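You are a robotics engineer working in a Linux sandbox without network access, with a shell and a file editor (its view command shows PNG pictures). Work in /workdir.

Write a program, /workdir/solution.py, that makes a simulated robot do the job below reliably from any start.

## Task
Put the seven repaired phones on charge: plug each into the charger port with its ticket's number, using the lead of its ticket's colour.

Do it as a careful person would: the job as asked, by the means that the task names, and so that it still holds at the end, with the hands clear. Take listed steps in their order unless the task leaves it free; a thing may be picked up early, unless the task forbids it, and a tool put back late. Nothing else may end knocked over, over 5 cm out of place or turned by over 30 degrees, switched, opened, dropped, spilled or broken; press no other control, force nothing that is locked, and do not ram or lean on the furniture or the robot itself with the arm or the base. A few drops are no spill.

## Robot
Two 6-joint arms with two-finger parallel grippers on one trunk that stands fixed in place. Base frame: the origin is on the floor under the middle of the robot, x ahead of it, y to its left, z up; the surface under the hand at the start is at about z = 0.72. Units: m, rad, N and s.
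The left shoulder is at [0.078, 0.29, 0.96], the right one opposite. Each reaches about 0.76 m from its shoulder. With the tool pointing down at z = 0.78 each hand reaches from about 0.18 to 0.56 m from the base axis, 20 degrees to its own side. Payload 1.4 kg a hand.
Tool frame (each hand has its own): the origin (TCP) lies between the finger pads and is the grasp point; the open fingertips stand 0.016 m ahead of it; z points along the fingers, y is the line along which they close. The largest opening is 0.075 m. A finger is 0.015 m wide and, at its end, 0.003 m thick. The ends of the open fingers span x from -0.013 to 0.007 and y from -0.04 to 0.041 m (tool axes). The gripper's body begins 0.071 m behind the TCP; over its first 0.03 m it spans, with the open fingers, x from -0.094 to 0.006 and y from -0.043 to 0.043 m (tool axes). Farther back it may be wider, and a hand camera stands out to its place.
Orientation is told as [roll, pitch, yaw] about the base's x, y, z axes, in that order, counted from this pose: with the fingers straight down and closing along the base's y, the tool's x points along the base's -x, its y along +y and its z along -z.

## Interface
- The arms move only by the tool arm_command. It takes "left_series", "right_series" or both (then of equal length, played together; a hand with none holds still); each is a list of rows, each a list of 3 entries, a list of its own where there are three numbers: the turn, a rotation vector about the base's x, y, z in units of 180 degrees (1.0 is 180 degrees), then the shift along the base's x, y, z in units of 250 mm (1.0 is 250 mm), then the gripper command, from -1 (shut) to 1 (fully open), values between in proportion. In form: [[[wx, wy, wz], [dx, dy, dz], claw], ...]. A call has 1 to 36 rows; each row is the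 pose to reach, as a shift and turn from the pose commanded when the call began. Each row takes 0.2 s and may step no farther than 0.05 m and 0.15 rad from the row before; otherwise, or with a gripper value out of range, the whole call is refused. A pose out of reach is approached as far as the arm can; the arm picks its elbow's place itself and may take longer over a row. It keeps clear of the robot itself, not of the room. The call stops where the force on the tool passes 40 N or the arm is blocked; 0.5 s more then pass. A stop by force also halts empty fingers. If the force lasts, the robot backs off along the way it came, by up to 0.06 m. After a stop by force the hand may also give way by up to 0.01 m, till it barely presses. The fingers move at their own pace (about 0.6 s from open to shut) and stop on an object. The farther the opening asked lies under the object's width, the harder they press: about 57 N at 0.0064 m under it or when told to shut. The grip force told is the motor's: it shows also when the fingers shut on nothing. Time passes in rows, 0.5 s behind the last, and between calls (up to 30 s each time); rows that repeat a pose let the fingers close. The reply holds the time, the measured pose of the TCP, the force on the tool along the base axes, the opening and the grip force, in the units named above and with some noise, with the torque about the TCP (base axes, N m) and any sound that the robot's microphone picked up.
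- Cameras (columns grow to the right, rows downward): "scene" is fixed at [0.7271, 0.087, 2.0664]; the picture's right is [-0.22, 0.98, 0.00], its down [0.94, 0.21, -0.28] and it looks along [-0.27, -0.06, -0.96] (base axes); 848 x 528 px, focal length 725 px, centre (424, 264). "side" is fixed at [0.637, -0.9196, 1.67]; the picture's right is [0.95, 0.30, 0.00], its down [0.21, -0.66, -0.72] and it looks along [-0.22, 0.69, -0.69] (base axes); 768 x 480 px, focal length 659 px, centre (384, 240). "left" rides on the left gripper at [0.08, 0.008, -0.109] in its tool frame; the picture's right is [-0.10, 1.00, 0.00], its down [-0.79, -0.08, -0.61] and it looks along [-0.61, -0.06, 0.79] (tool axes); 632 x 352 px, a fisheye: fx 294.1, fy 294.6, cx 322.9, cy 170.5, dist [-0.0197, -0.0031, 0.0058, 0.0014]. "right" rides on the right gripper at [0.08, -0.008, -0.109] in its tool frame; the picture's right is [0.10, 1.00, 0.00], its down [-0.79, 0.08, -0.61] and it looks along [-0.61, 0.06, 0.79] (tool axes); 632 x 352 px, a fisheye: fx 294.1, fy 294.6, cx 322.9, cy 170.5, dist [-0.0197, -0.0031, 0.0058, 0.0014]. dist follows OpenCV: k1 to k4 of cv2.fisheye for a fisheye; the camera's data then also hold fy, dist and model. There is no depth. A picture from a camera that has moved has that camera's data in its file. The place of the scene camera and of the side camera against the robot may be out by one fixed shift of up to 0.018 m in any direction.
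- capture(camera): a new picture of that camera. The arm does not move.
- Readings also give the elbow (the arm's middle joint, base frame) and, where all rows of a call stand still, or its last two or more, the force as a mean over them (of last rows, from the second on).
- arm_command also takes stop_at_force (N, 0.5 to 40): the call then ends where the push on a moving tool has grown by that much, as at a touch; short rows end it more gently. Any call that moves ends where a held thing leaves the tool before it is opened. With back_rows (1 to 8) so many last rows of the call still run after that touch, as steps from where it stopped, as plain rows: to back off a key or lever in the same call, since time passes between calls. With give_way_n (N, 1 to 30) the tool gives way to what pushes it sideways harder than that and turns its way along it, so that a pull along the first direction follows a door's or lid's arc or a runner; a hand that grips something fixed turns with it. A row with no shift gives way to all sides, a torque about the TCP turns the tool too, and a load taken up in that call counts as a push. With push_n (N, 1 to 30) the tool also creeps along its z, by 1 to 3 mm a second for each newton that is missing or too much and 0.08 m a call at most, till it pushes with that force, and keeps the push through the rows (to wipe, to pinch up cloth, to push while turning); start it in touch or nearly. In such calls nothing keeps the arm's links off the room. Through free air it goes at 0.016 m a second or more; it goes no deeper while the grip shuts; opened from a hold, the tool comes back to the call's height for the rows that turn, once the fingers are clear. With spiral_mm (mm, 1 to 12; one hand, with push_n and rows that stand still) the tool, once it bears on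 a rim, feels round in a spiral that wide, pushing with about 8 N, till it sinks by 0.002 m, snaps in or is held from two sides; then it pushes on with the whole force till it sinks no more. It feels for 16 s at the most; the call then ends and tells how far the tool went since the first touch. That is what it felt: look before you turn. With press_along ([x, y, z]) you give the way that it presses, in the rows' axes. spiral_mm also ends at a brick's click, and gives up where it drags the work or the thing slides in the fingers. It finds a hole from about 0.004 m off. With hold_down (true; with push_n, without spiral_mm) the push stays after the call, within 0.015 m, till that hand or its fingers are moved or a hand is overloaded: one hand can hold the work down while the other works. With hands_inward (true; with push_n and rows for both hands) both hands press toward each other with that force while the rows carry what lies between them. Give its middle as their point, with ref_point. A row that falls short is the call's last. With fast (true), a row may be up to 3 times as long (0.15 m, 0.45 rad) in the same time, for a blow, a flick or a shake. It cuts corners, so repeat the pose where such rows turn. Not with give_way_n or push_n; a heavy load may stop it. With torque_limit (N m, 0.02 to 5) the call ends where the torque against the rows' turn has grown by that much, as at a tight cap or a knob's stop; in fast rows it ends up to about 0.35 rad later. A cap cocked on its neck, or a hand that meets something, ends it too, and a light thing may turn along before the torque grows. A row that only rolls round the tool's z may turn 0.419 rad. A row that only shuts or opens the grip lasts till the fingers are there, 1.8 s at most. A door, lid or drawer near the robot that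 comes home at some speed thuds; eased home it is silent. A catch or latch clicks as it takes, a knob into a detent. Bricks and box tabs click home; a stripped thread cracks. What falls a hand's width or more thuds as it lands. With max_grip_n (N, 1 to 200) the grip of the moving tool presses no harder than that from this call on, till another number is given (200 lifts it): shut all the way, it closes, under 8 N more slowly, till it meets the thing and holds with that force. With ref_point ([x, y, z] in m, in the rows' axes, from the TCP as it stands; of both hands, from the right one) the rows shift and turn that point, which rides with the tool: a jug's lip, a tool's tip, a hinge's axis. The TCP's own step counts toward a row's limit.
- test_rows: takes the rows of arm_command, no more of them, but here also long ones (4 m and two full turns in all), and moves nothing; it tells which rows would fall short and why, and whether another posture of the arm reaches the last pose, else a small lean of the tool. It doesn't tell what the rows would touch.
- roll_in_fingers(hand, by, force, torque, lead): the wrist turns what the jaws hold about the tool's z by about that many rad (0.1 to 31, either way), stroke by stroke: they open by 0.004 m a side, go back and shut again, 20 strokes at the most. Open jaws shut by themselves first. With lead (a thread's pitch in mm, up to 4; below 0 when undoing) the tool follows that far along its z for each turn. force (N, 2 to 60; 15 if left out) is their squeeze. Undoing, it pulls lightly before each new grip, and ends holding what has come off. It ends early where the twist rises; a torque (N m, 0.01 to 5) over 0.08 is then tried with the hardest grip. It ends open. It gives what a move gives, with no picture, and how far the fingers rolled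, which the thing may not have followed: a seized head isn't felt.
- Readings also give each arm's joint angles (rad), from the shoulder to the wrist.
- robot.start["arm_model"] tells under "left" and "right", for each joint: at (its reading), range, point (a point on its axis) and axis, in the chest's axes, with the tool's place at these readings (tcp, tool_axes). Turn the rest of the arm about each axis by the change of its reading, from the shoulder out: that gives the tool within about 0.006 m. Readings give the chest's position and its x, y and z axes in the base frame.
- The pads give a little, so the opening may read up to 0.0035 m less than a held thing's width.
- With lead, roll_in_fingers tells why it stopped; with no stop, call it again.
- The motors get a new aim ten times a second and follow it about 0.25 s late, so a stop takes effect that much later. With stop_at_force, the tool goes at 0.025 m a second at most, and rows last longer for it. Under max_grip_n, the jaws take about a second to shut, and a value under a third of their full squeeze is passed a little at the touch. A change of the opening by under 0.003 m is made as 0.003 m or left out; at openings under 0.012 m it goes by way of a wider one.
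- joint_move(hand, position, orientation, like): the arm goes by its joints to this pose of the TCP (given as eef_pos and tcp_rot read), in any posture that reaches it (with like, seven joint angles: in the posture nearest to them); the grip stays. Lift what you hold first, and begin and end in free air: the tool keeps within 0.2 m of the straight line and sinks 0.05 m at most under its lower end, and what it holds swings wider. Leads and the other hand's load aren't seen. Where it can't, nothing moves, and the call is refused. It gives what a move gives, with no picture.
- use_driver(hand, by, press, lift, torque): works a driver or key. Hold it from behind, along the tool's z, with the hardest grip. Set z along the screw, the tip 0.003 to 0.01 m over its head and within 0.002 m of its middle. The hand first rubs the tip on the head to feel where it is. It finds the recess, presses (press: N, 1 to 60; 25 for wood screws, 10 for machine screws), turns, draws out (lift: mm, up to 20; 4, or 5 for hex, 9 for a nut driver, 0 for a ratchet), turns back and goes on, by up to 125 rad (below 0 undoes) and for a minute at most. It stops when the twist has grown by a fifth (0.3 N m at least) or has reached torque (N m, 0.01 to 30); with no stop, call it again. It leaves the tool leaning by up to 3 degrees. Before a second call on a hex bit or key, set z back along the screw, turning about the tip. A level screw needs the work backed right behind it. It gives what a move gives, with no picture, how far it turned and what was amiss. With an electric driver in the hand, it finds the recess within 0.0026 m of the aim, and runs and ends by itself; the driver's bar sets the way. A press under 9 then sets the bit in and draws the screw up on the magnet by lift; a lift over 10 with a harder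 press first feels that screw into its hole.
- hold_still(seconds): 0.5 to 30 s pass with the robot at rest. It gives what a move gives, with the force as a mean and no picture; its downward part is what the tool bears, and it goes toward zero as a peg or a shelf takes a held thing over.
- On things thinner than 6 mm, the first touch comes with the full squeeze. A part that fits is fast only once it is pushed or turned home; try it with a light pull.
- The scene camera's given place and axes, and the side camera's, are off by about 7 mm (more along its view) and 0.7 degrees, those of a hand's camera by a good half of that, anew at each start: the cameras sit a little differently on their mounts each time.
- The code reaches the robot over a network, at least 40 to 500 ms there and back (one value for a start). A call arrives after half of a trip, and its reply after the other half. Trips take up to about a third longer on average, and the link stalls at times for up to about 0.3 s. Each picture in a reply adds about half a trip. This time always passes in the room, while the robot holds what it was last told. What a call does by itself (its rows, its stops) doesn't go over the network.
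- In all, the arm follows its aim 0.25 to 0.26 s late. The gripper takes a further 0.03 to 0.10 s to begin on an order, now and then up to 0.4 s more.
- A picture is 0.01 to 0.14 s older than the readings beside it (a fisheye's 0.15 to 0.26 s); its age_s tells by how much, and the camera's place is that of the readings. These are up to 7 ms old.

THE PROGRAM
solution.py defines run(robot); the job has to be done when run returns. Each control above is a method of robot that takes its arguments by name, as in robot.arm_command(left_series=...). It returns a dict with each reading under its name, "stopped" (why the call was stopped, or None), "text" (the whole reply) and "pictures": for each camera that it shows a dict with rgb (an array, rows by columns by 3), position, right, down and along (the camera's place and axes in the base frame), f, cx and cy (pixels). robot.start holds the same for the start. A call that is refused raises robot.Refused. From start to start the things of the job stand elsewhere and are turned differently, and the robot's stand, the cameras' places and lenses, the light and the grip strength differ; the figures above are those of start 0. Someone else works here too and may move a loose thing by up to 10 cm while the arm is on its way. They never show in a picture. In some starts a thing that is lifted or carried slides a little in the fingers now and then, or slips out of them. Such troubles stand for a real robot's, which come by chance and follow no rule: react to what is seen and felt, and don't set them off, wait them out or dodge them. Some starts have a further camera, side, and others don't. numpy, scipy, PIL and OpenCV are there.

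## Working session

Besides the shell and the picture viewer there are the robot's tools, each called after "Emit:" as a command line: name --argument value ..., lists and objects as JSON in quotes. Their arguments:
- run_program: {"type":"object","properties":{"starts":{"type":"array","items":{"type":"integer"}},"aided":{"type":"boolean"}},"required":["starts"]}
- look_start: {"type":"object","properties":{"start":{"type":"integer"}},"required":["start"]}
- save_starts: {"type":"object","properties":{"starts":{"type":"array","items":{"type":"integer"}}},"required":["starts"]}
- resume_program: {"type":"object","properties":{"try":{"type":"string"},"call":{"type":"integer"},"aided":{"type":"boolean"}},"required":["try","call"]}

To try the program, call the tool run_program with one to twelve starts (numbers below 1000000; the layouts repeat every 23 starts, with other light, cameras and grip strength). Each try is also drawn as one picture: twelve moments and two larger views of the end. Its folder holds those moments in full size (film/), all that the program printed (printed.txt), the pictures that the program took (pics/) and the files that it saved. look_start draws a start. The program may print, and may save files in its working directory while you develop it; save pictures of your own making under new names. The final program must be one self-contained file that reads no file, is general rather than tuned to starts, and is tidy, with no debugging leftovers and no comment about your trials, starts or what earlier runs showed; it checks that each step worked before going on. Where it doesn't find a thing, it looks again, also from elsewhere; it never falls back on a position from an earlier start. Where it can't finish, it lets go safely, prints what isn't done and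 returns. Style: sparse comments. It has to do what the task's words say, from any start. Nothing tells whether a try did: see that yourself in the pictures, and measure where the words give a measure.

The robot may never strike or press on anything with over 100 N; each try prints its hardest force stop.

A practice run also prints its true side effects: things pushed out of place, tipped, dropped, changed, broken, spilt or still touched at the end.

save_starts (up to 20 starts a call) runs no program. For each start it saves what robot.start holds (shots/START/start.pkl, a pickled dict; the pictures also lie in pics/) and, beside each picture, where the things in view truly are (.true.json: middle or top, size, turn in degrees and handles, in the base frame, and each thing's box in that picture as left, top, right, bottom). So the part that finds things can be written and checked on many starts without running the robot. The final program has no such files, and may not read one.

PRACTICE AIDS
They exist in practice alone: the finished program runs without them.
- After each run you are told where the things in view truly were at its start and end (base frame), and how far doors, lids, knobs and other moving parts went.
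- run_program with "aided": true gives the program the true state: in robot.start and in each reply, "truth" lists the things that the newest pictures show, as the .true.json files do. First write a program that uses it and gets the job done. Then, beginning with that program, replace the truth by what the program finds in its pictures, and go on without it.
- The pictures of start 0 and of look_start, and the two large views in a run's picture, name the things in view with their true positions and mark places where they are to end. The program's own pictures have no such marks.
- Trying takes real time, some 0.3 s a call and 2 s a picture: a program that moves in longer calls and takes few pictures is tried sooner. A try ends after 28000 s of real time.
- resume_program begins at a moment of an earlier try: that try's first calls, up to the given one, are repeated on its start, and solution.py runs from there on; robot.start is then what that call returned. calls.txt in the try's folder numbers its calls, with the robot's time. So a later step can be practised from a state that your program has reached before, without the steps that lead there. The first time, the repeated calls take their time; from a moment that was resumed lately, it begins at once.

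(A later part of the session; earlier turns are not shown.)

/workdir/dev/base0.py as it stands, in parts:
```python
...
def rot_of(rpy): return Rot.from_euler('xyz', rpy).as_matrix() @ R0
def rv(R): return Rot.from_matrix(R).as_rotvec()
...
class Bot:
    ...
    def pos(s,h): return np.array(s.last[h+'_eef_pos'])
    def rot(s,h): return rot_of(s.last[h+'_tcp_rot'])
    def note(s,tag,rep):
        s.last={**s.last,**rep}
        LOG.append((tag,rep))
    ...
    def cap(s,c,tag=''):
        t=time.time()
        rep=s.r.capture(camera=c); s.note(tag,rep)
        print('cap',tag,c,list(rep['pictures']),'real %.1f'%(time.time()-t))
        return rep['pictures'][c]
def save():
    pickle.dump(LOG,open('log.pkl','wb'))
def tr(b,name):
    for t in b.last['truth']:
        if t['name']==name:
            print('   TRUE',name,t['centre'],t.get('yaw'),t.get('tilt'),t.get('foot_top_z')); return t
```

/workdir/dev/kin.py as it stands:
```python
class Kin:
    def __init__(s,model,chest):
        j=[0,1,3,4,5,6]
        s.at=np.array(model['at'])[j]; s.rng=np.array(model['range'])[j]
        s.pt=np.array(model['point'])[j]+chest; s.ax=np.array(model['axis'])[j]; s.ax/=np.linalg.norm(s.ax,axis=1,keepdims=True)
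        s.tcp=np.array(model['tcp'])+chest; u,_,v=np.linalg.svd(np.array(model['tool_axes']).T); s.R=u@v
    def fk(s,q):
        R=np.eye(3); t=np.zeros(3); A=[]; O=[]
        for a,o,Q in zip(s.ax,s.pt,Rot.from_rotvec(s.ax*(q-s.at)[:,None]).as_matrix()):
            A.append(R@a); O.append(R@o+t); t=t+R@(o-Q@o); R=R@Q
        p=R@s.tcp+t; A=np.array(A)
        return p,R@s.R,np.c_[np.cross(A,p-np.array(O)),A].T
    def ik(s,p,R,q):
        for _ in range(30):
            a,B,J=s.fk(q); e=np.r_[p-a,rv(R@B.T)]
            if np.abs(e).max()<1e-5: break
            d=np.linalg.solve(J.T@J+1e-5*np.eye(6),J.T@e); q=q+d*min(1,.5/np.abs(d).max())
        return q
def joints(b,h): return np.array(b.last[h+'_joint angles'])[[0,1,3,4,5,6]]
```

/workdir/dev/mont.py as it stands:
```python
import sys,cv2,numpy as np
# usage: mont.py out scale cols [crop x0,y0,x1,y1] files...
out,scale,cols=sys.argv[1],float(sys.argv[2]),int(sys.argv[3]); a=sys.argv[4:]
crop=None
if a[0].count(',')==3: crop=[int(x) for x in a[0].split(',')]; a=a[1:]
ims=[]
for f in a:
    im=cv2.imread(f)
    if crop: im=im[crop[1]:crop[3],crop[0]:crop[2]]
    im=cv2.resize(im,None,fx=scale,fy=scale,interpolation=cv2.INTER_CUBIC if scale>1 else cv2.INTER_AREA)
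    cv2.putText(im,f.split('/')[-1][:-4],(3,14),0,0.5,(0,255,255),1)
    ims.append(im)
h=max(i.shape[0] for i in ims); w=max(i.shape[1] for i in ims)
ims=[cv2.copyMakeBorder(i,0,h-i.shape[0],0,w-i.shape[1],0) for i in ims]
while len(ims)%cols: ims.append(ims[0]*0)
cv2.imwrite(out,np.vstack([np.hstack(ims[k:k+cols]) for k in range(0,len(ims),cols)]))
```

View /workdir/v/a.png

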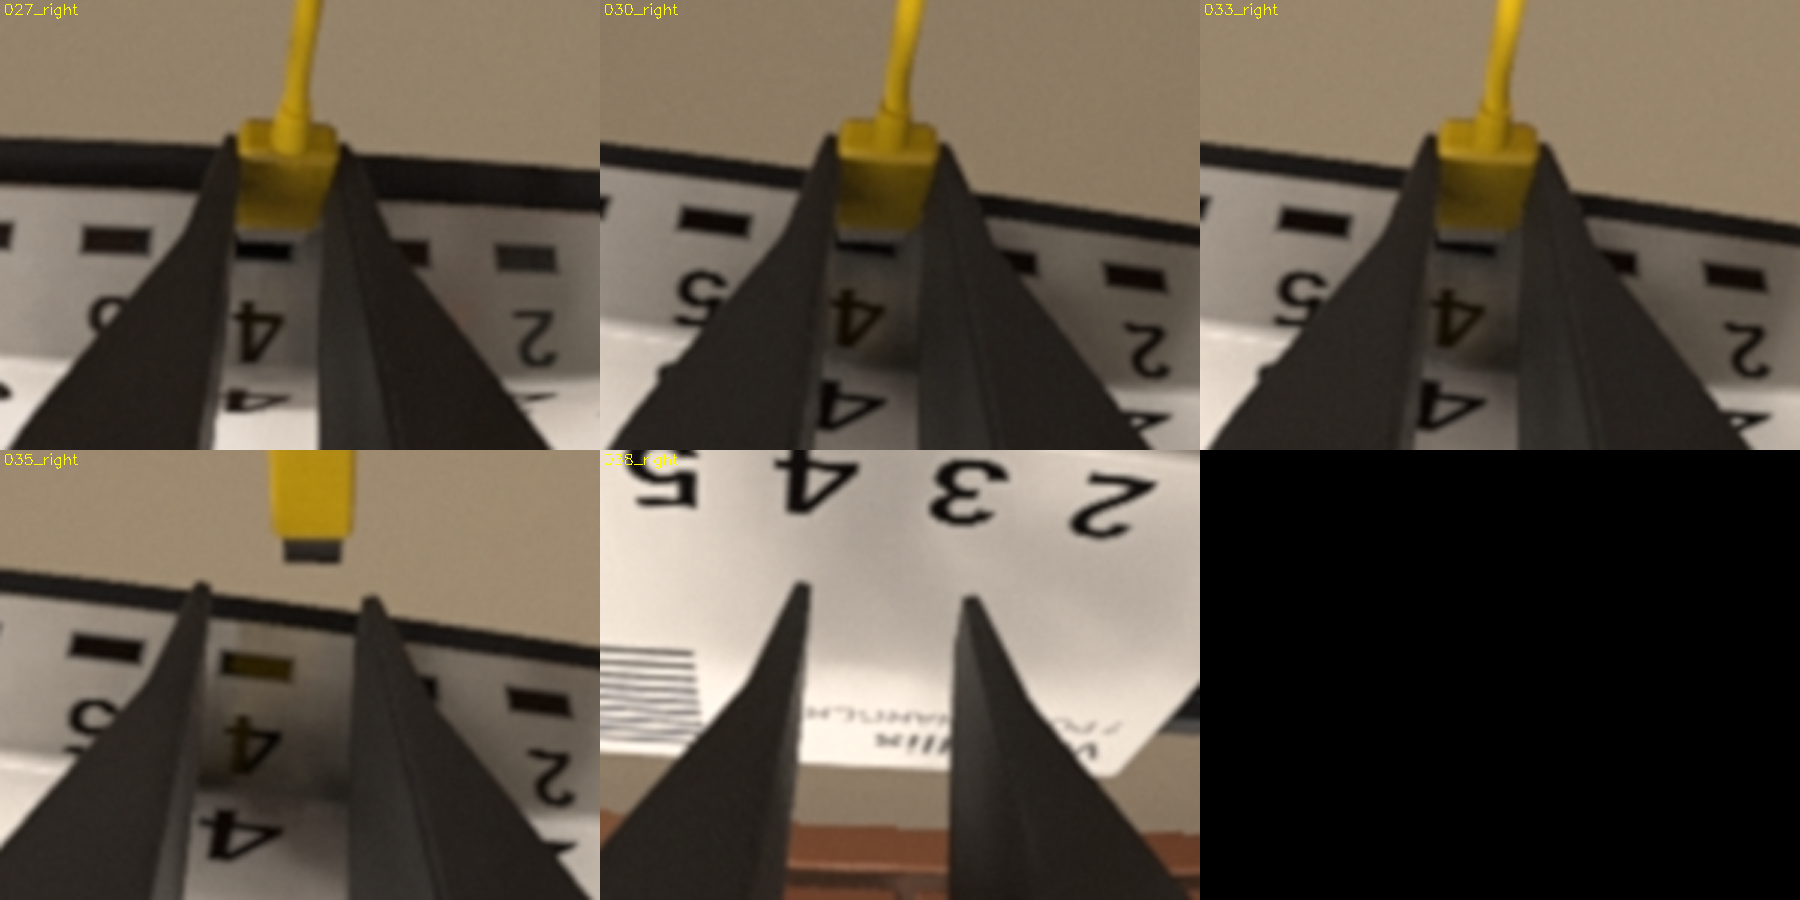

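Emit:
resume_program --try "runs/004_start0" --call 20 --aided true

```text
start 0: the program ran to its end; ended at 76 s after 58 calls; force stops 0; side effects: charge yellow lead a is still touched; picture: runs/006_start0/film.png
truly, at the start (base frame, m): green lead middle [0.288, 0.076, 0.723]; wide green plug middle [0.422, 0.114, 0.724], turned -84.0 degrees; narrow green plug middle [0.404, 0.071, 0.723], turned -79.0 degrees; red lead middle [0.22, 0.374, 0.722]; wide red plug middle [0.358, 0.35, 0.724], turned -112.0 degrees; narrow red plug middle [0.318, 0.309, 0.724], turned -98.0 degrees; white lead middle [0.3, -0.048, 0.723]; wide white plug middle [0.419, -0.081, 0.724], turned -115.0 degrees; narrow white plug middle [0.407, -0.126, 0.723], turned -119.0 degrees; purple lead middle [0.265, -0.359, 0.722]; wide purple plug middle [0.383, -0.308, 0.724], turned -77.0 degrees; narrow purple plug middle [0.394, -0.355, 0.723], turned -77.0 degrees; yellow lead middle [0.309, -0.175, 0.722]; wide yellow plug middle [0.438, -0.183, 0.724], turned -104.0 degrees; narrow yellow plug middle [0.426, -0.229, 0.723], turned -104.0 degrees; blue lead middle [0.286, 0.268, 0.723]
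truly, at the end (base frame, m): green lead middle [0.288, 0.076, 0.723]; wide green plug middle [0.422, 0.114, 0.724], turned -84.0 degrees; narrow green plug middle [0.404, 0.071, 0.723], turned -79.0 degrees; red lead middle [0.22, 0.374, 0.722]; wide red plug middle [0.358, 0.35, 0.724], turned -112.0 degrees; narrow red plug middle [0.318, 0.309, 0.724], turned -98.0 degrees; white lead middle [0.3, -0.048, 0.723]; wide white plug middle [0.419, -0.081, 0.724], turned -115.0 degrees; narrow white plug middle [0.407, -0.126, 0.723], turned -119.0 degrees; purple lead middle [0.265, -0.359, 0.722]; wide purple plug middle [0.383, -0.308, 0.724], turned -77.0 degrees; narrow purple plug middle [0.394, -0.355, 0.723], turned -77.0 degrees; yellow lead middle [0.322, -0.125, 0.728]; wide yellow plug middle [0.461, -0.071, 0.746], turned -90.0 degrees; narrow yellow plug middle [0.427, -0.229, 0.723], turned -111.0 degrees; blue lead middle [0.286, 0.268, 0.723]
7 0.394 1.848 0.565] [0.05, -0.09, 0.0]
 right d [0.005 0.    0.   ] -> [0.4634, -0.0659, 0.76] [-0.049, -0.419, -0.023] F [-3.9, -1.2, 0.4] w 0.0147 None [] t 63.0 real 1.1
## in [-1.2 -0.7 -5.2] [0.572 0.824 1.573 0.417 1.841 0.56 ] [0.04, -0.1, 0.0]
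 right d [0.005 0.    0.   ] -> [0.4638, -0.067, 0.7586] [-0.052, -0.4, -0.016] F [-8.1, -3.2, 2.0] w 0.0147 None [] t 63.9 real 1.0
## in [-1.1 -1.6 -7.2] [0.567 0.838 1.548 0.443 1.833 0.553] [0.03, -0.08, -0.06]
cap in3 right ['right'] real 1.3
   TRUE wide yellow plug [0.469, -0.065, 0.746] -90.0 88 [0.741, 0.751]
 right d [-0.022  0.     0.   ] -> [0.4542, -0.0673, 0.7584] [-0.044, -0.429, -0.028] F [3.4, 2.3, -1.0] w 0.0147 None [] t 65.5 real 1.8
 right d [0.0012 0.0001 0.0063] -> [0.4531, -0.068, 0.7625] [-0.044, -0.428, -0.028] F [0.4, -0.2, -0.6] w 0.0147 None [] t 66.4 real 1.2
 right d [0.0024 0.0008 0.0024] -> [0.4562, -0.0664, 0.7659] [-0.042, -0.431, -0.029] F [-1.5, -0.2, -0.3] w 0.0147 None [] t 67.4 real 1.1
 right d [ 0.0052 -0.0008 -0.0012] -> [0.4618, -0.0644, 0.7699] [-0.037, -0.442, -0.024] F [3.6, 3.1, -0.5] w 0.0147 None [] t 68.4 real 1.2
 right d [-0.0005 -0.0031 -0.0055] -> [0.4624, -0.0674, 0.7665] [-0.037, -0.445, -0.026] F [0.3, -0.6, 1.4] w 0.0147 None [] t 69.3 real 1.3
 right d [-0.0012 -0.     -0.0022] -> [0.4619, -0.0677, 0.7629] [-0.037, -0.445, -0.025] F [-0.4, 0.4, 0.0] w 0.0147 None [] t 70.2 real 1.3
 right d [-0.0007  0.0003  0.0014] -> [0.4614, -0.068, 0.7627] [-0.039, -0.443, -0.025] F [0.5, 0.6, 0.0] w 0.0147 None [] t 71.2 real 0.9
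## at [-2.9 -2.6 -1.7]
cap at4 right ['right'] real 1.1
 right d [0.005 0.    0.   ] -> [0.4628, -0.0684, 0.7627] [-0.04, -0.44, -0.023] F [-2.7, -0.9, 0.7] w 0.0147 None [] t 72.4 real 1.2
## in [-1.5 -3.  -1.8] [0.571 0.798 1.616 0.377 1.847 0.555] [0.01, -0.09, -0.06]
 right d [0.005 0.    0.   ] -> [0.4633, -0.0688, 0.7614] [-0.044, -0.426, -0.017] F [-3.6, -2.1, -0.4] w 0.0147 None [] t 73.4 real 1.1
## in [-1.2 -3.3 -3.6] [0.567 0.81  1.595 0.398 1.84  0.55 ] [0.02, -0.09, 0.01]
 right d [0.005 0.    0.   ] -> [0.4638, -0.0693, 0.7598] [-0.053, -0.408, -0.016] F [-3.3, 0.0, 0.8] w 0.0147 None [] t 74.3 real 1.0
## in [-1.  -4.  -5.7] [0.565 0.826 1.569 0.428 1.836 0.548] [-0.01, 0.0, -0.04]
cap in4 right ['right'] real 1.5
   TRUE wide yellow plug [0.469, -0.067, 0.747] -90.0 88 [0.742, 0.752]
 right d [-0.022  0.     0.   ] -> [0.4536, -0.0704, 0.7593] [-0.044, -0.433, -0.024] F [1.9, 0.9, -0.8] w 0.0147 None [] t 76.0 real 1.8
```

```bash
cd /workdir; R=runs/006_start0; grep -A1 '##\|TRUE' $R/printed.txt | grep '##\|TRUE' | cut -c1-110; head -12 $R/printed.txt | cut -c1-150;  python3 dev/mont.py v/a.png 4 4 270,110,380,200 $(ls $R/pics/*right.png | grep -v 000_ )
```

```text
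## at [-2.6  0.2 -0.1]
## in [-1.5  0.1  1.1] [0.576 0.812 1.566 0.436 1.845 0.56 ] [0.01, -0.07, -0.02]
## in [-0.3  0.1  1. ] [0.572 0.824 1.539 0.464 1.841 0.555] [0.05, -0.1, -0.06]
## in [ 0.4 -0.1  0.7] [0.569 0.836 1.515 0.49  1.834 0.548] [0.02, -0.09, -0.06]
   TRUE wide yellow plug [0.47, -0.064, 0.754] -89.0 87 [0.749, 0.759]
## at [-3.4  0.5 -1.1]
## in [-1.3 -0.8 -1.4] [0.576 0.801 1.609 0.38  1.852 0.56 ] [0.01, -0.06, -0.04]
## in [-1.1 -0.3 -1.3] [0.576 0.81  1.585 0.41  1.848 0.557] [0.03, -0.1, -0.03]
## in [-0.8 -0.5 -1.4] [0.572 0.822 1.559 0.442 1.84  0.55 ] [0.04, -0.18, -0.05]
   TRUE wide yellow plug [0.469, -0.064, 0.752] -90.0 89 [0.747, 0.756]
## at [-4.  -1.4 -0. ]
## in [-1.3 -0.9  1. ] [0.576 0.801 1.595 0.405 1.85  0.567] [0.04, -0.06, -0.02]
## in [-1.2 -1.3 -0.4] [0.572 0.813 1.571 0.431 1.845 0.56 ] [0.02, -0.06, -0.03]
## in [-1.1 -1.6 -2.4] [0.569 0.827 1.548 0.456 1.836 0.555] [-0.02, -0.06, -0.03]
   TRUE wide yellow plug [0.469, -0.065, 0.75] -90.0 88 [0.745, 0.755]
## at [-4.  -1.2 -3.7]
## in [-1.6 -0.  -2.7] [0.576 0.81  1.597 0.394 1.848 0.565] [0.05, -0.09, 0.0]
## in [-1.2 -0.7 -5.2] [0.572 0.824 1.573 0.417 1.841 0.56 ] [0.04, -0.1, 0.0]
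## in [-1.1 -1.6 -7.2] [0.567 0.838 1.548 0.443 1.833 0.553] [0.03, -0.08, -0.06]
   TRUE wide yellow plug [0.469, -0.065, 0.746] -90.0 88 [0.741, 0.751]
## at [-2.9 -2.6 -1.7]
## in [-1.5 -3.  -1.8] [0.571 0.798 1.616 0.377 1.847 0.555] [0.01, -0.09, -0.06]
## in [-1.2 -3.3 -3.6] [0.567 0.81  1.595 0.398 1.84  0.55 ] [0.02, -0.09, 0.01]
## in [-1.  -4.  -5.7] [0.565 0.826 1.569 0.428 1.836 0.548] [-0.01, 0.0, -0.04]
   TRUE wide yellow plug [0.469, -0.067, 0.747] -90.0 88 [0.742, 0.752]
True
 right d [ 0.0105 -0.0046  0.0035] -> [0.457, -0.0633, 0.7655] [-0.026, -0.443, -0.033] F [0.1, 1.0, -0.1] w 0.0147 None [] t 27.1 real 2.2
 right d [-0.0017 -0.0022 -0.0011] -> [0.4572, -0.064, 0.7655] [-0.026, -0.441, -0.035] F [2.2, 1.8, -0.2] w 0.0147 None [] t 28.0 real 1.8
 right d [ 0.0042 -0.0012 -0.0008] -> [0.4599, -0.0666, 0.7632] [-0.045, -0.427, -0.024] F [-2.3, -0.7, -0.3] w 0.0147 None [] t 29.0 real 1.8
 right d [0.0016 0.0013 0.0017] -> [0.4619, -0.0651, 0.7648] [-0.045, -0.429, -0.024] F [-1.4, 0.2, 0.3] w 0.0147 None [] t 29.9 real 2.1
## at [-2.6  0.2 -0.1]
cap at0 right ['right'] real 1.4
 right d [0.005 0.    0.   ] -> [0.4631, -0.0652, 0.7662] [-0.052, -0.421, -0.018] F [-3.1, -0.1, 0.5] w 0.0147 None [] t 31.1 real 1.9
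## in [-1.5  0.1  1.1] [0.576 0.812 1.566 0.436 1.845 0.56 ] [0.01, -0.07, -0.02]
 right d [0.005 0.    0.   ] -> [0.4645, -0.0653, 0.7666] [-0.057, -0.407, -0.012] F [-4.0, -1.6, 2.6] w 0.0147 None [] t 32.1 real 2.0
## in [-0.3  0.1  1. ] [0.572 0.824 1.539 0.464 1.841 0.555] [0.05, -0.1, -0.06]
 right d [0.005 0.    0.   ] -> [0.4654, -0.0655, 0.7667] [-0.061, -0.392, -0.007] F [-9.2, -3.2, 4.7] w 0.0147 None [] t 33.0 real 1.5
```

View /workdir/v/a.png

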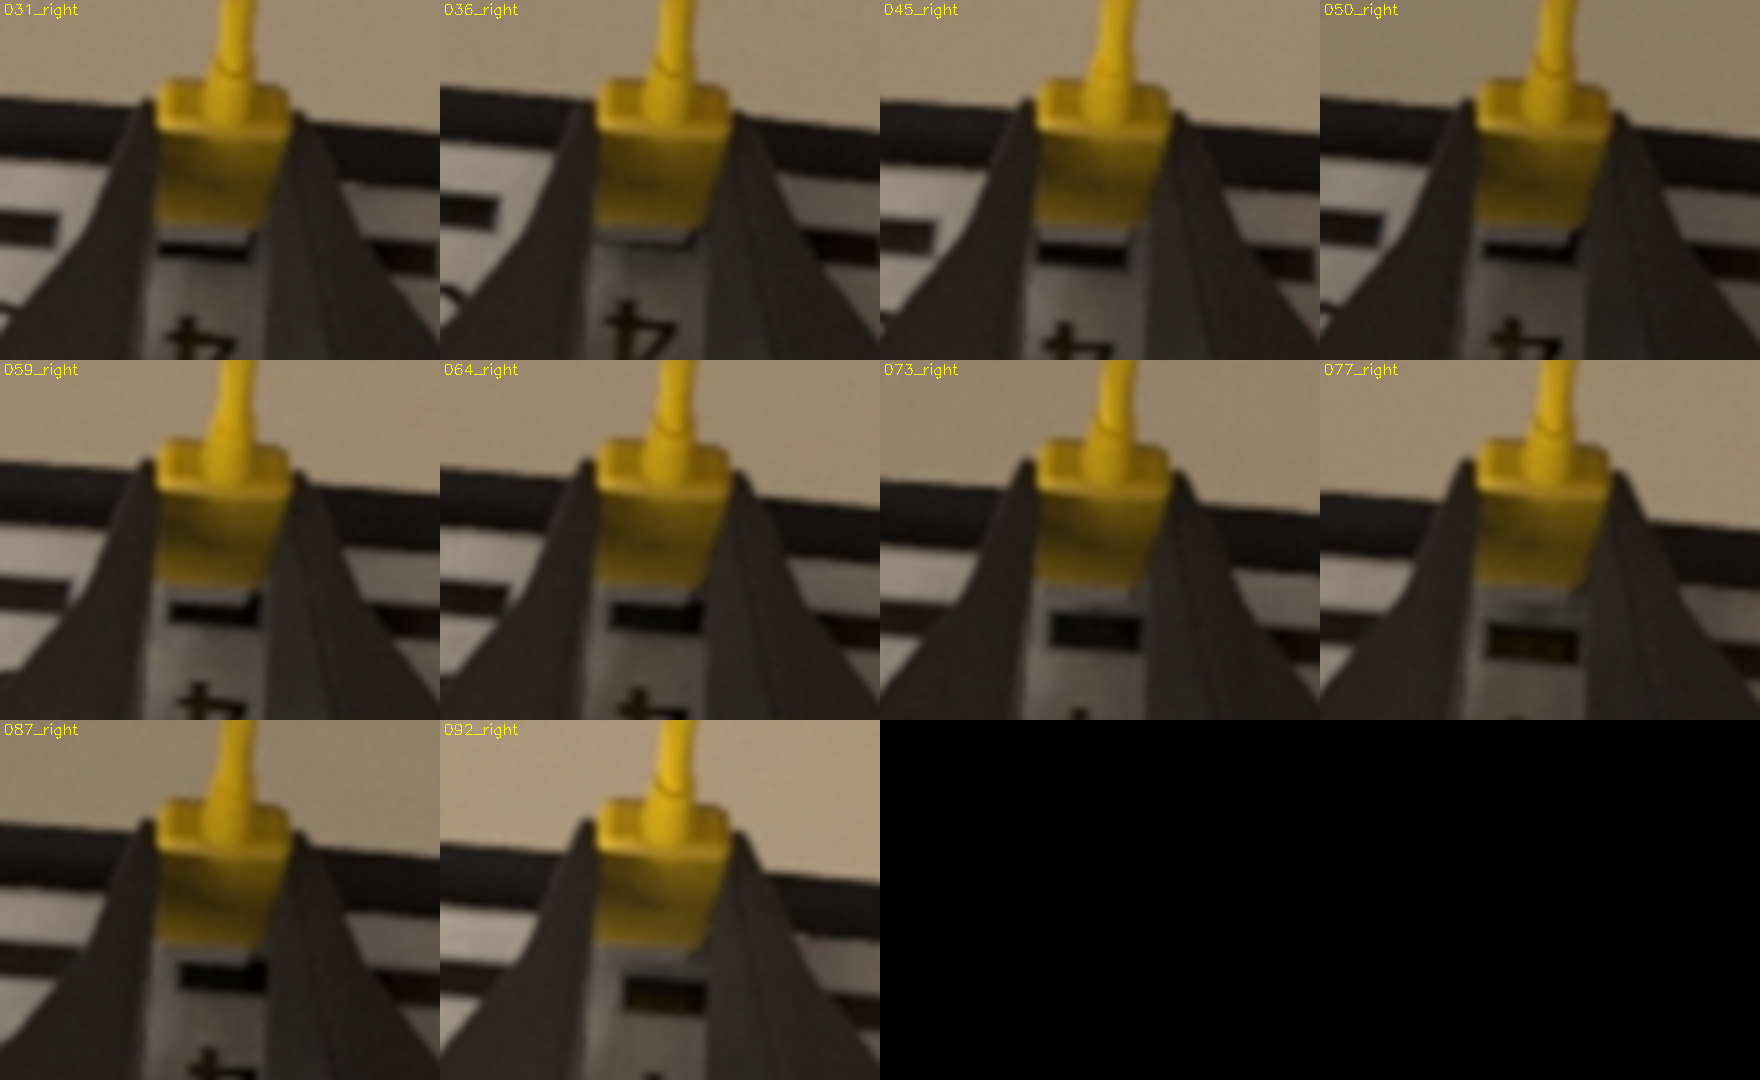

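```bash
cd /workdir; cat > dev/base1.py <<'EOF'
STIFF=np.array([80,80,80,10,10,10.])
def turn(w): return Rot.from_rotvec(w).as_matrix()
class A:
    def __init__(s,b,h):
        s.b=b; s.h=h; s.K=Kin(b.r.start['arm_model'][h],np.array([0,0,.9602])); s.sync()
    def sync(s): s.pc=s.b.pos(s.h); s.Rc=s.b.rot(s.h)
    def play(s,poses,tag='',**kw):
        rows=[[list(rv(R@s.Rc.T)/np.pi),list((p-s.pc)/.25),s.b.g[s.h]] for p,R in poses]
        rep=s.b.r.arm_command(**{s.h+'_series':rows},**kw); s.pc,s.Rc=poses[-1]
        rep['cmd']=(s.h,s.pc,s.Rc); s.b.note(tag,rep)
        if rep['stopped']: print('STOP',rep['stopped']); s.sync()
        return rep
    def loaded(s,tip,R,loc,F,M=np.zeros(3)):
        q=joints(s.b,s.h); p=tip-R@loc
        a,B,J=s.K.fk(q); q=s.K.ik(a+p-s.b.pos(s.h),R@s.b.rot(s.h).T@B,q); a,B,J=s.K.fk(q)
        dq=J.T@np.r_[F,np.cross(R@loc,F)+M]/STIFF
        c,D,_=s.K.fk(q+dq)
        return p+c-a,D@B.T@R
EOF
cat dev/base0.py dev/kin.py dev/base1.py > solution.py; cat >> solution.py <<'EOF'
def run(robot):
    b=Bot(robot); b.g['right']=-1; h='right'; a=A(b,h)
    loc=b.rot(h).T@np.array([.032,.0006,-.0135])
    tip=lambda: b.pos(h)+b.rot(h)@loc
    port=tip()+[.0195,-.0056,.0034]+np.array([-.0011,0,.001])
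    Rg=rot_of([-.003-.04,-.433,-.028]); u=np.array([1,-.03,0])
    def L(d,f): return a.loaded(port+np.array(d)/1000,Rg,loc,u*f)
    def show(t): print(t,'tip',np.round((tip()-port)*1000,1),'rot',np.round(np.degrees(rv(b.rot(h)@Rg.T)),1),'F',b.last['right_mean force'] if 'right_mean force' in b.last else '',b.last['right_wrist_torque'],b.last['clock'])
    try:
        a.play([L([-8,0,-6],0)]*2); show('pre')
        a.play([L([-3,0,-6],0)]*2); show('pre')
        for f in [2,4,7,10,13,7,2]:
            a.play([L([0,0,-6],f-1),L([0,0,-6],f)]+[L([0,0,-6],f)]*2,tag='f'); show('f%d'%f)
        a.play([L([-5,0,-6],0)]*2); show('back')
        a.play([L([-5,1.5,1.5],0)]*2); show('pre')
        a.play([L([0,1.5,1.5],1),L([0,1.5,1.5],2.5),L([0,1.5,1.5],2.5)]); show('touch'); b.cap(h,'touch')
        for k in range(3):
            path=[]
            for i in range(12):
                t=(k*12+i+1); r=min(4,.8+t*.1); path.append(L([0,1.5+r*np.cos(t*.8),1.5+r*np.sin(t*.8)],2.5))
            a.play(path); show('search')
        b.cap(h,'found'); tr(b,'wide yellow plug')
        for f in [5,8,11,14,17]:
            d=(tip()-port)*1000
            a.play([L(d,f-1.5),L(d,f),L(d,f)]); show('push%d'%f); tr(b,'wide yellow plug')
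        b.cap(h,'pushed'); tr(b,'wide yellow plug')
        d=(tip()-port)*1000
        a.play([L(d,f) for f in (14,11,8,5,2,0,0)]); show('relax')
        b.g[h]=-.35; a.play([L(d,0)]*3); show('open'); b.cap(h,'open'); tr(b,'wide yellow plug')
        a.play([L(d+[-5,0,15],0),L(d+[-15,0,35],0)]); b.cap(h,'away'); tr(b,'wide yellow plug'); b.cap('side')
    finally:
        save()
EOF
```

```text
(no output)
```

Emit:
resume_program --try "runs/004_start0" --call 20 --aided true

```text
start 0: the program crashed; ended at 36 s after 8 calls; force stops 0; side effects: charge yellow lead a is still touched; picture: runs/007_start0/film.png
truly, at the start (base frame, m): green lead middle [0.288, 0.076, 0.723]; wide green plug middle [0.422, 0.114, 0.724], turned -84.0 degrees; narrow green plug middle [0.404, 0.071, 0.723], turned -79.0 degrees; red lead middle [0.22, 0.374, 0.722]; wide red plug middle [0.358, 0.35, 0.724], turned -112.0 degrees; narrow red plug middle [0.318, 0.309, 0.724], turned -98.0 degrees; white lead middle [0.3, -0.048, 0.723]; wide white plug middle [0.419, -0.081, 0.724], turned -115.0 degrees; narrow white plug middle [0.407, -0.126, 0.723], turned -119.0 degrees; purple lead middle [0.265, -0.359, 0.722]; wide purple plug middle [0.383, -0.308, 0.724], turned -77.0 degrees; narrow purple plug middle [0.394, -0.355, 0.723], turned -77.0 degrees; yellow lead middle [0.309, -0.175, 0.722]; wide yellow plug middle [0.438, -0.183, 0.724], turned -104.0 degrees; narrow yellow plug middle [0.426, -0.229, 0.723], turned -104.0 degrees; blue lead middle [0.286, 0.268, 0.723]
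truly, at the end (base frame, m): green lead middle [0.288, 0.076, 0.723]; wide green plug middle [0.422, 0.114, 0.724], turned -84.0 degrees; narrow green plug middle [0.404, 0.071, 0.723], turned -79.0 degrees; red lead middle [0.22, 0.374, 0.722]; wide red plug middle [0.358, 0.35, 0.724], turned -112.0 degrees; narrow red plug middle [0.318, 0.309, 0.724], turned -98.0 degrees; white lead middle [0.3, -0.048, 0.723]; wide white plug middle [0.419, -0.081, 0.724], turned -115.0 degrees; narrow white plug middle [0.407, -0.126, 0.723], turned -119.0 degrees; purple lead middle [0.265, -0.359, 0.722]; wide purple plug middle [0.383, -0.308, 0.724], turned -77.0 degrees; narrow purple plug middle [0.394, -0.355, 0.723], turned -77.0 degrees; yellow lead middle [0.325, -0.129, 0.728]; wide yellow plug middle [0.47, -0.062, 0.748], turned -90.0 degrees; narrow yellow plug middle [0.426, -0.229, 0.723], turned -105.0 degrees; blue lead middle [0.286, 0.268, 0.723]
pre tip [-6.3  3.  -5.1] rot [ 0.9 -0.5  0.1] F  [0.06, -0.01, 0.01] 27.3
pre tip [-1.4  1.9 -5.3] rot [ 0.8 -0.5 -0. ] F  [0.04, -0.06, -0.02] 28.4
f2 tip [ 0.5  1.9 -4.9] rot [ 0.3 -0.2  0.1] F [-5.73, -1.27, 0.59] [-0.02, -0.02, 0.02] 30.0
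f4 tip [ 1.   1.5 -5.1] rot [ 0.3 -0.2  0.3] F [-5.91, 0.16, 1.0] [-0.02, -0.07, -0.09] 31.5
f7 tip [ 2.5  1.7 -4.5] rot [ 0.3 -0.4  0. ] F [-10.4, -1.62, 0.14] [0.05, 0.06, -0.02] 33.0
f10 tip [ 3.6  1.3 -4.3] rot [ 0.3 -0.6 -0.1] F [-9.4, 1.05, 0.47] [0.02, 0.12, -0.02] 34.6
f13 tip [ 4.5  1.2 -3.9] rot [ 0.4 -0.7 -0.2] F [-14.83, -0.31, -0.23] [0.04, 0.08, -0.04] 36.1
Traceback (most recent call last):
  File "solution.py", line 88, in run
    a.play([L([0,0,-6],f-1),L([0,0,-6],f)]+[L([0,0,-6],f)]*2,tag='f'); show('f%d'%f)
    ~~~~~~^^^^^^^^^^^^^^^^^^^^^^^^^^^^^^^^^^^^^^^^^^^^^^^^^^^^^^^^^^^
  File "solution.py", line 66, in play
    rep=s.b.r.arm_command(**{s.h+'_series':rows},**kw); s.pc,s.Rc=poses[-1]
Refused: row 1 steps farther than a row can; nothing moved
```

```bash
cd /workdir; R=$(ls -d runs/* | tail -1); cat $R/printed.txt | cut -c1-150;  python3 dev/mont.py v/a.png 4 3 260,70,390,200 $(ls $R/pics/*right.png | grep -v 000_ )
```

```text
pre tip [-6.3  3.  -5.1] rot [ 0.9 -0.5  0.1] F  [0.06, -0.01, 0.01] 27.3
pre tip [-1.4  1.9 -5.3] rot [ 0.8 -0.5 -0. ] F  [0.04, -0.06, -0.02] 28.4
f2 tip [ 0.5  1.9 -4.9] rot [ 0.3 -0.2  0.1] F [-5.73, -1.27, 0.59] [-0.02, -0.02, 0.02] 30.0
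f4 tip [ 1.   1.5 -5.1] rot [ 0.3 -0.2  0.3] F [-5.91, 0.16, 1.0] [-0.02, -0.07, -0.09] 31.5
f7 tip [ 2.5  1.7 -4.5] rot [ 0.3 -0.4  0. ] F [-10.4, -1.62, 0.14] [0.05, 0.06, -0.02] 33.0
f10 tip [ 3.6  1.3 -4.3] rot [ 0.3 -0.6 -0.1] F [-9.4, 1.05, 0.47] [0.02, 0.12, -0.02] 34.6
f13 tip [ 4.5  1.2 -3.9] rot [ 0.4 -0.7 -0.2] F [-14.83, -0.31, -0.23] [0.04, 0.08, -0.04] 36.1
Traceback (most recent call last):
  File "solution.py", line 88, in run
    a.play([L([0,0,-6],f-1),L([0,0,-6],f)]+[L([0,0,-6],f)]*2,tag='f'); show('f%d'%f)
    ~~~~~~^^^^^^^^^^^^^^^^^^^^^^^^^^^^^^^^^^^^^^^^^^^^^^^^^^^^^^^^^^^
  File "solution.py", line 66, in play
    rep=s.b.r.arm_command(**{s.h+'_series':rows},**kw); s.pc,s.Rc=poses[-1]
Refused: row 1 steps farther than a row can; nothing moved
ls: cannot access 'runs/007_start0/pics/*right.png': No such file or directory
Traceback (most recent call last):
  File "/workdir/dev/mont.py", line 13, in <module>
    h=max(i.shape[0] for i in ims); w=max(i.shape[1] for i in ims)
ValueError: max() iterable argument is empty
```

View /workdir/v/a.png

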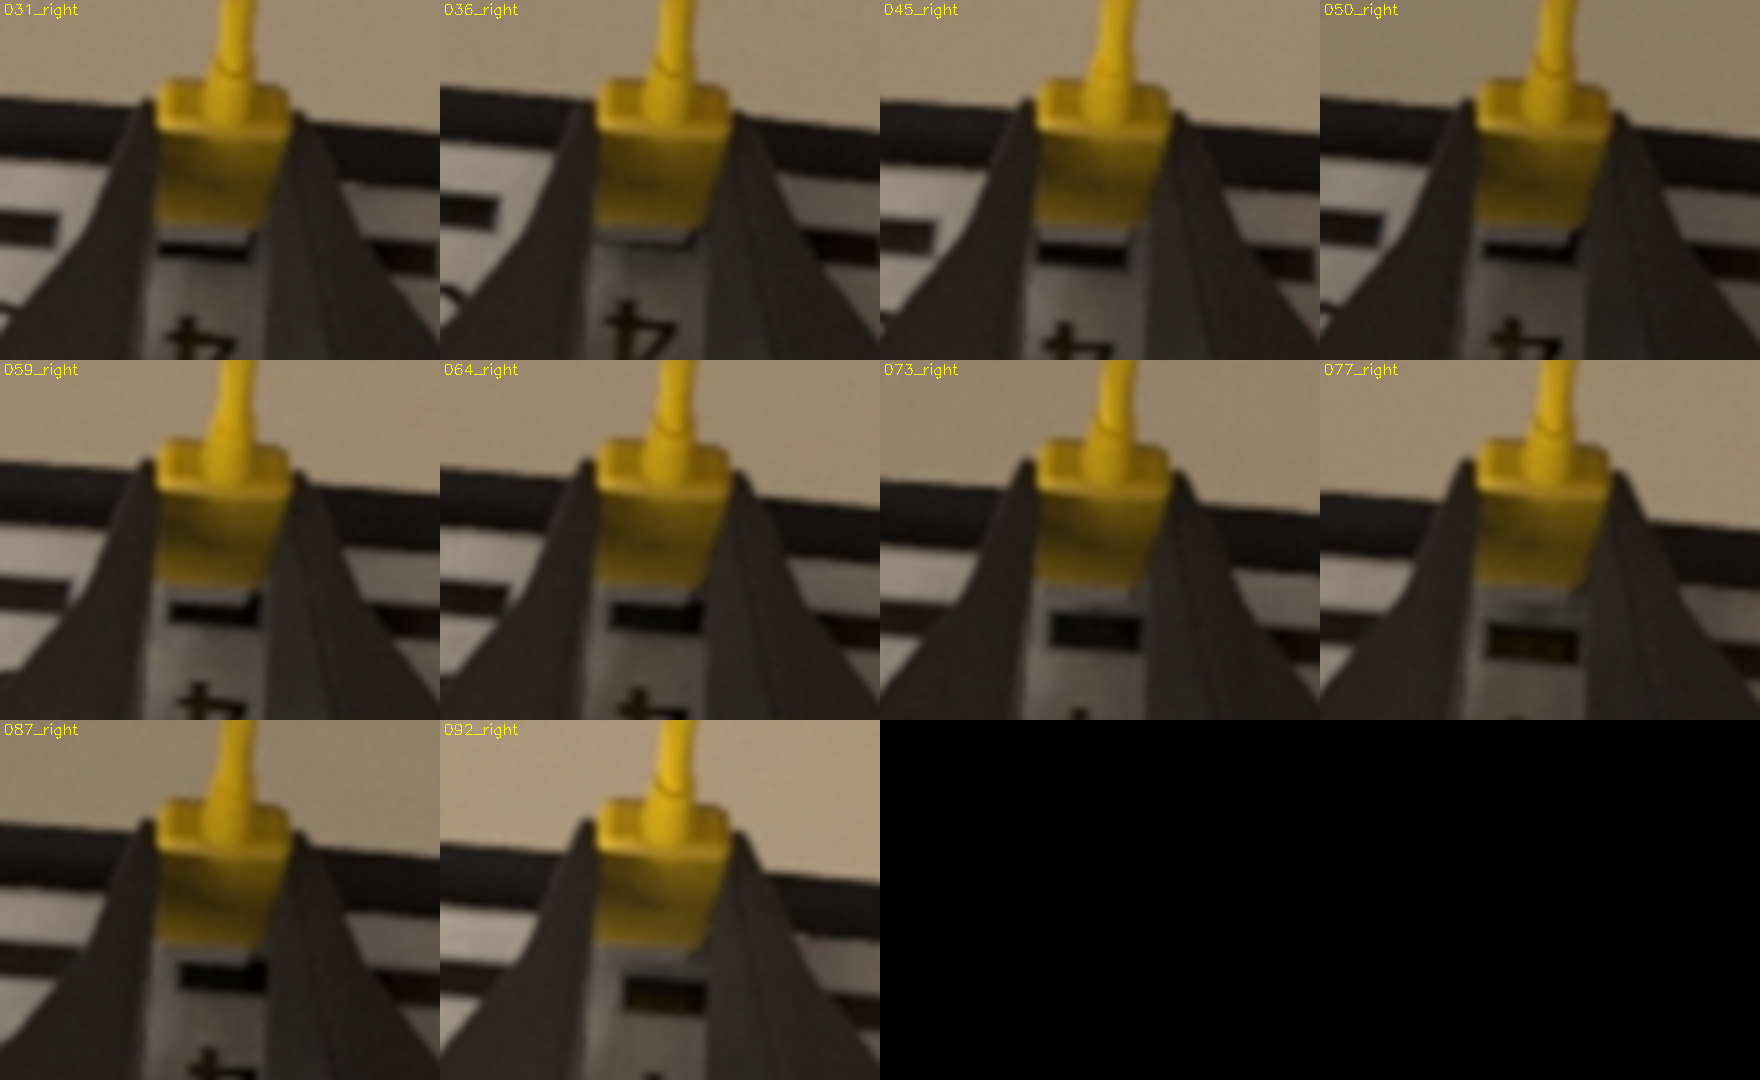

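```bash
cd /workdir; python3 - <<'EOF'
s=open('dev/base1.py').read()
s=s.replace("""        rows=[[list(rv(R@s.Rc.T)/np.pi)""","""        out=[]; p0,Q=s.pc,s.Rc
        for p,R in poses:
            w=rv(R@Q.T); n=int(max(np.linalg.norm(p-p0)/.035,np.linalg.norm(w)/.12))+1
            out+=[(p0+(p-p0)*k/n,turn(w*k/n)@Q) for k in range(1,n+1)]; p0,Q=p,R
        poses=out
        rows=[[list(rv(R@s.Rc.T)/np.pi)""")
open('dev/base1.py','w').write(s)
t=open('solution.py').read()
t=t[t.index('def run(robot):'):]
a=t.index("        a.play([L([-8,0,-6],0)]*2)"); b=t.index("        a.play([L([-5,1.5,1.5],0)]*2)")
t=t[:a]+"        a.play([L([-8,1.5,1.5],0)]*2)\n"+t[b:]
open('solution.py','w').write(''.join(open('dev/'+f).read() for f in ('base0.py','kin.py','base1.py'))+t)
EOF
```

```text
(no output)
```

Emit:
resume_program --try "runs/004_start0" --call 20 --aided true

```text
start 0: the program ran to its end; ended at 54 s after 20 calls; force stops 0; side effects: none; picture: runs/008_start0/film.png
truly, at the start (base frame, m): green lead middle [0.288, 0.076, 0.723]; wide green plug middle [0.422, 0.114, 0.724], turned -84.0 degrees; narrow green plug middle [0.404, 0.071, 0.723], turned -79.0 degrees; red lead middle [0.22, 0.374, 0.722]; wide red plug middle [0.358, 0.35, 0.724], turned -112.0 degrees; narrow red plug middle [0.318, 0.309, 0.724], turned -98.0 degrees; white lead middle [0.3, -0.048, 0.723]; wide white plug middle [0.419, -0.081, 0.724], turned -115.0 degrees; narrow white plug middle [0.407, -0.126, 0.723], turned -119.0 degrees; purple lead middle [0.265, -0.359, 0.722]; wide purple plug middle [0.383, -0.308, 0.724], turned -77.0 degrees; narrow purple plug middle [0.394, -0.355, 0.723], turned -77.0 degrees; yellow lead middle [0.309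, -0.175, 0.722]; wide yellow plug middle [0.438, -0.183, 0.724], turned -104.0 degrees; narrow yellow plug middle [0.426, -0.229, 0.723], turned -104.0 degrees; blue lead middle [0.286, 0.268, 0.723]
truly, at the end (base frame, m): green lead middle [0.288, 0.076, 0.723]; wide green plug middle [0.422, 0.114, 0.724], turned -84.0 degrees; narrow green plug middle [0.404, 0.071, 0.723], turned -79.0 degrees; red lead middle [0.22, 0.374, 0.722]; wide red plug middle [0.358, 0.35, 0.724], turned -112.0 degrees; narrow red plug middle [0.318, 0.309, 0.724], turned -98.0 degrees; white lead middle [0.3, -0.048, 0.723]; wide white plug middle [0.419, -0.081, 0.724], turned -115.0 degrees; narrow white plug middle [0.407, -0.126, 0.723], turned -119.0 degrees; purple lead middle [0.265, -0.359, 0.722]; wide purple plug middle [0.383, -0.308, 0.724], turned -77.0 degrees; narrow purple plug middle [0.394, -0.355, 0.723], turned -77.0 degrees; yellow lead middle [0.328, -0.125, 0.728]; wide yellow plug middle [0.474, -0.063, 0.751], turned -91.0 degrees; narrow yellow plug middle [0.426, -0.229, 0.723], turned -108.0 degrees; blue lead middle [0.286, 0.268, 0.723]
pre tip [-3.   4.1  2.3] rot [ 0.8 -0.5 -0. ] F  [0.02, -0.02, 0.0] 28.4
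touch tip [0.9 3.9 2.7] rot [ 0.4 -0.3  0.2] F  [-0.05, 0.07, 0.01] 29.8
cap touch right ['right'] real 1.2
search tip [0.8 3.7 2.2] rot [ 0.4 -0.1  0.3] F  [-0.02, -0.01, -0.04] 33.2
search tip [0.8 3.9 2.1] rot [0.3 0.1 0.3] F  [0.03, 0.01, 0.0] 36.4
search tip [ 0.7  2.9 -0.7] rot [0.5 0.  0.5] F  [0.05, -0.04, 0.0] 39.5
cap found right ['right'] real 1.3
   TRUE wide yellow plug [0.469, -0.061, 0.752] -90.0 89 [0.748, 0.757]
push5 tip [1.8 3.2 0.1] rot [ 0.4 -0.1  0.2] F  [0.06, 0.03, 0.04] 41.1
   TRUE wide yellow plug [0.469, -0.061, 0.753] -90.0 89 [0.748, 0.757]
push8 tip [3.  2.7 0.5] rot [ 0.2 -0.   0.1] F  [0.05, 0.04, 0.01] 42.4
   TRUE wide yellow plug [0.47, -0.061, 0.753] -90.0 89 [0.748, 0.757]
push11 tip [3.8 2.6 0.9] rot [ 0.1 -0.   0.1] F  [0.03, 0.06, 0.04] 43.8
   TRUE wide yellow plug [0.47, -0.061, 0.753] -90.0 89 [0.748, 0.758]
push14 tip [5.  2.5 0.9] rot [-0.1  0.1  0.1] F  [0.05, 0.13, 0.07] 45.1
   TRUE wide yellow plug [0.47, -0.061, 0.753] -89.0 89 [0.748, 0.758]
STOP stopped in row 3 (right hand): the arm was blocked; the commanded pose is now the measured one
push17 tip [-7.7 -0.6 -2.8] rot [-0.9  2.8  1. ] F  [-0.01, 0.06, 0.04] 46.9
   TRUE wide yellow plug [0.461, -0.064, 0.751] -89.0 87 [0.745, 0.756]
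cap pushed right ['right'] real 1.4
   TRUE wide yellow plug [0.466, -0.062, 0.752] -89.0 88 [0.747, 0.757]
relax tip [ 4.1  2.  -0.1] rot [ 0.8 -2.1 -0.5] F  [0.0, 0.0, 0.01] 50.0
open tip [3.9 2.3 0.1] rot [ 0.9 -2.2 -0.8] F [0.97, 1.09, -0.17] [-0.01, 0.06, 0.01] 51.3
cap open right ['right'] real 1.3
   TRUE wide yellow plug [0.474, -0.063, 0.751] -91.0 94 [0.746, 0.757]
cap away right ['right'] real 1.1
   TRUE wide yellow plug [0.474, -0.063, 0.751] -91.0 94 [0.746, 0.757]
cap  side ['side'] real 0.8
```

```bash
cd /workdir; R=$(ls -d runs/* | tail -1); python3 dev/mont.py v/a.png 4 3 260,70,390,200 $(ls $R/pics/*right.png | grep -v 000_ ); head -8 $R/printed.txt
```

```text
pre tip [-3.   4.1  2.3] rot [ 0.8 -0.5 -0. ] F  [0.02, -0.02, 0.0] 28.4
touch tip [0.9 3.9 2.7] rot [ 0.4 -0.3  0.2] F  [-0.05, 0.07, 0.01] 29.8
cap touch right ['right'] real 1.2
search tip [0.8 3.7 2.2] rot [ 0.4 -0.1  0.3] F  [-0.02, -0.01, -0.04] 33.2
search tip [0.8 3.9 2.1] rot [0.3 0.1 0.3] F  [0.03, 0.01, 0.0] 36.4
search tip [ 0.7  2.9 -0.7] rot [0.5 0.  0.5] F  [0.05, -0.04, 0.0] 39.5
cap found right ['right'] real 1.3
   TRUE wide yellow plug [0.469, -0.061, 0.752] -90.0 89 [0.748, 0.757]
```

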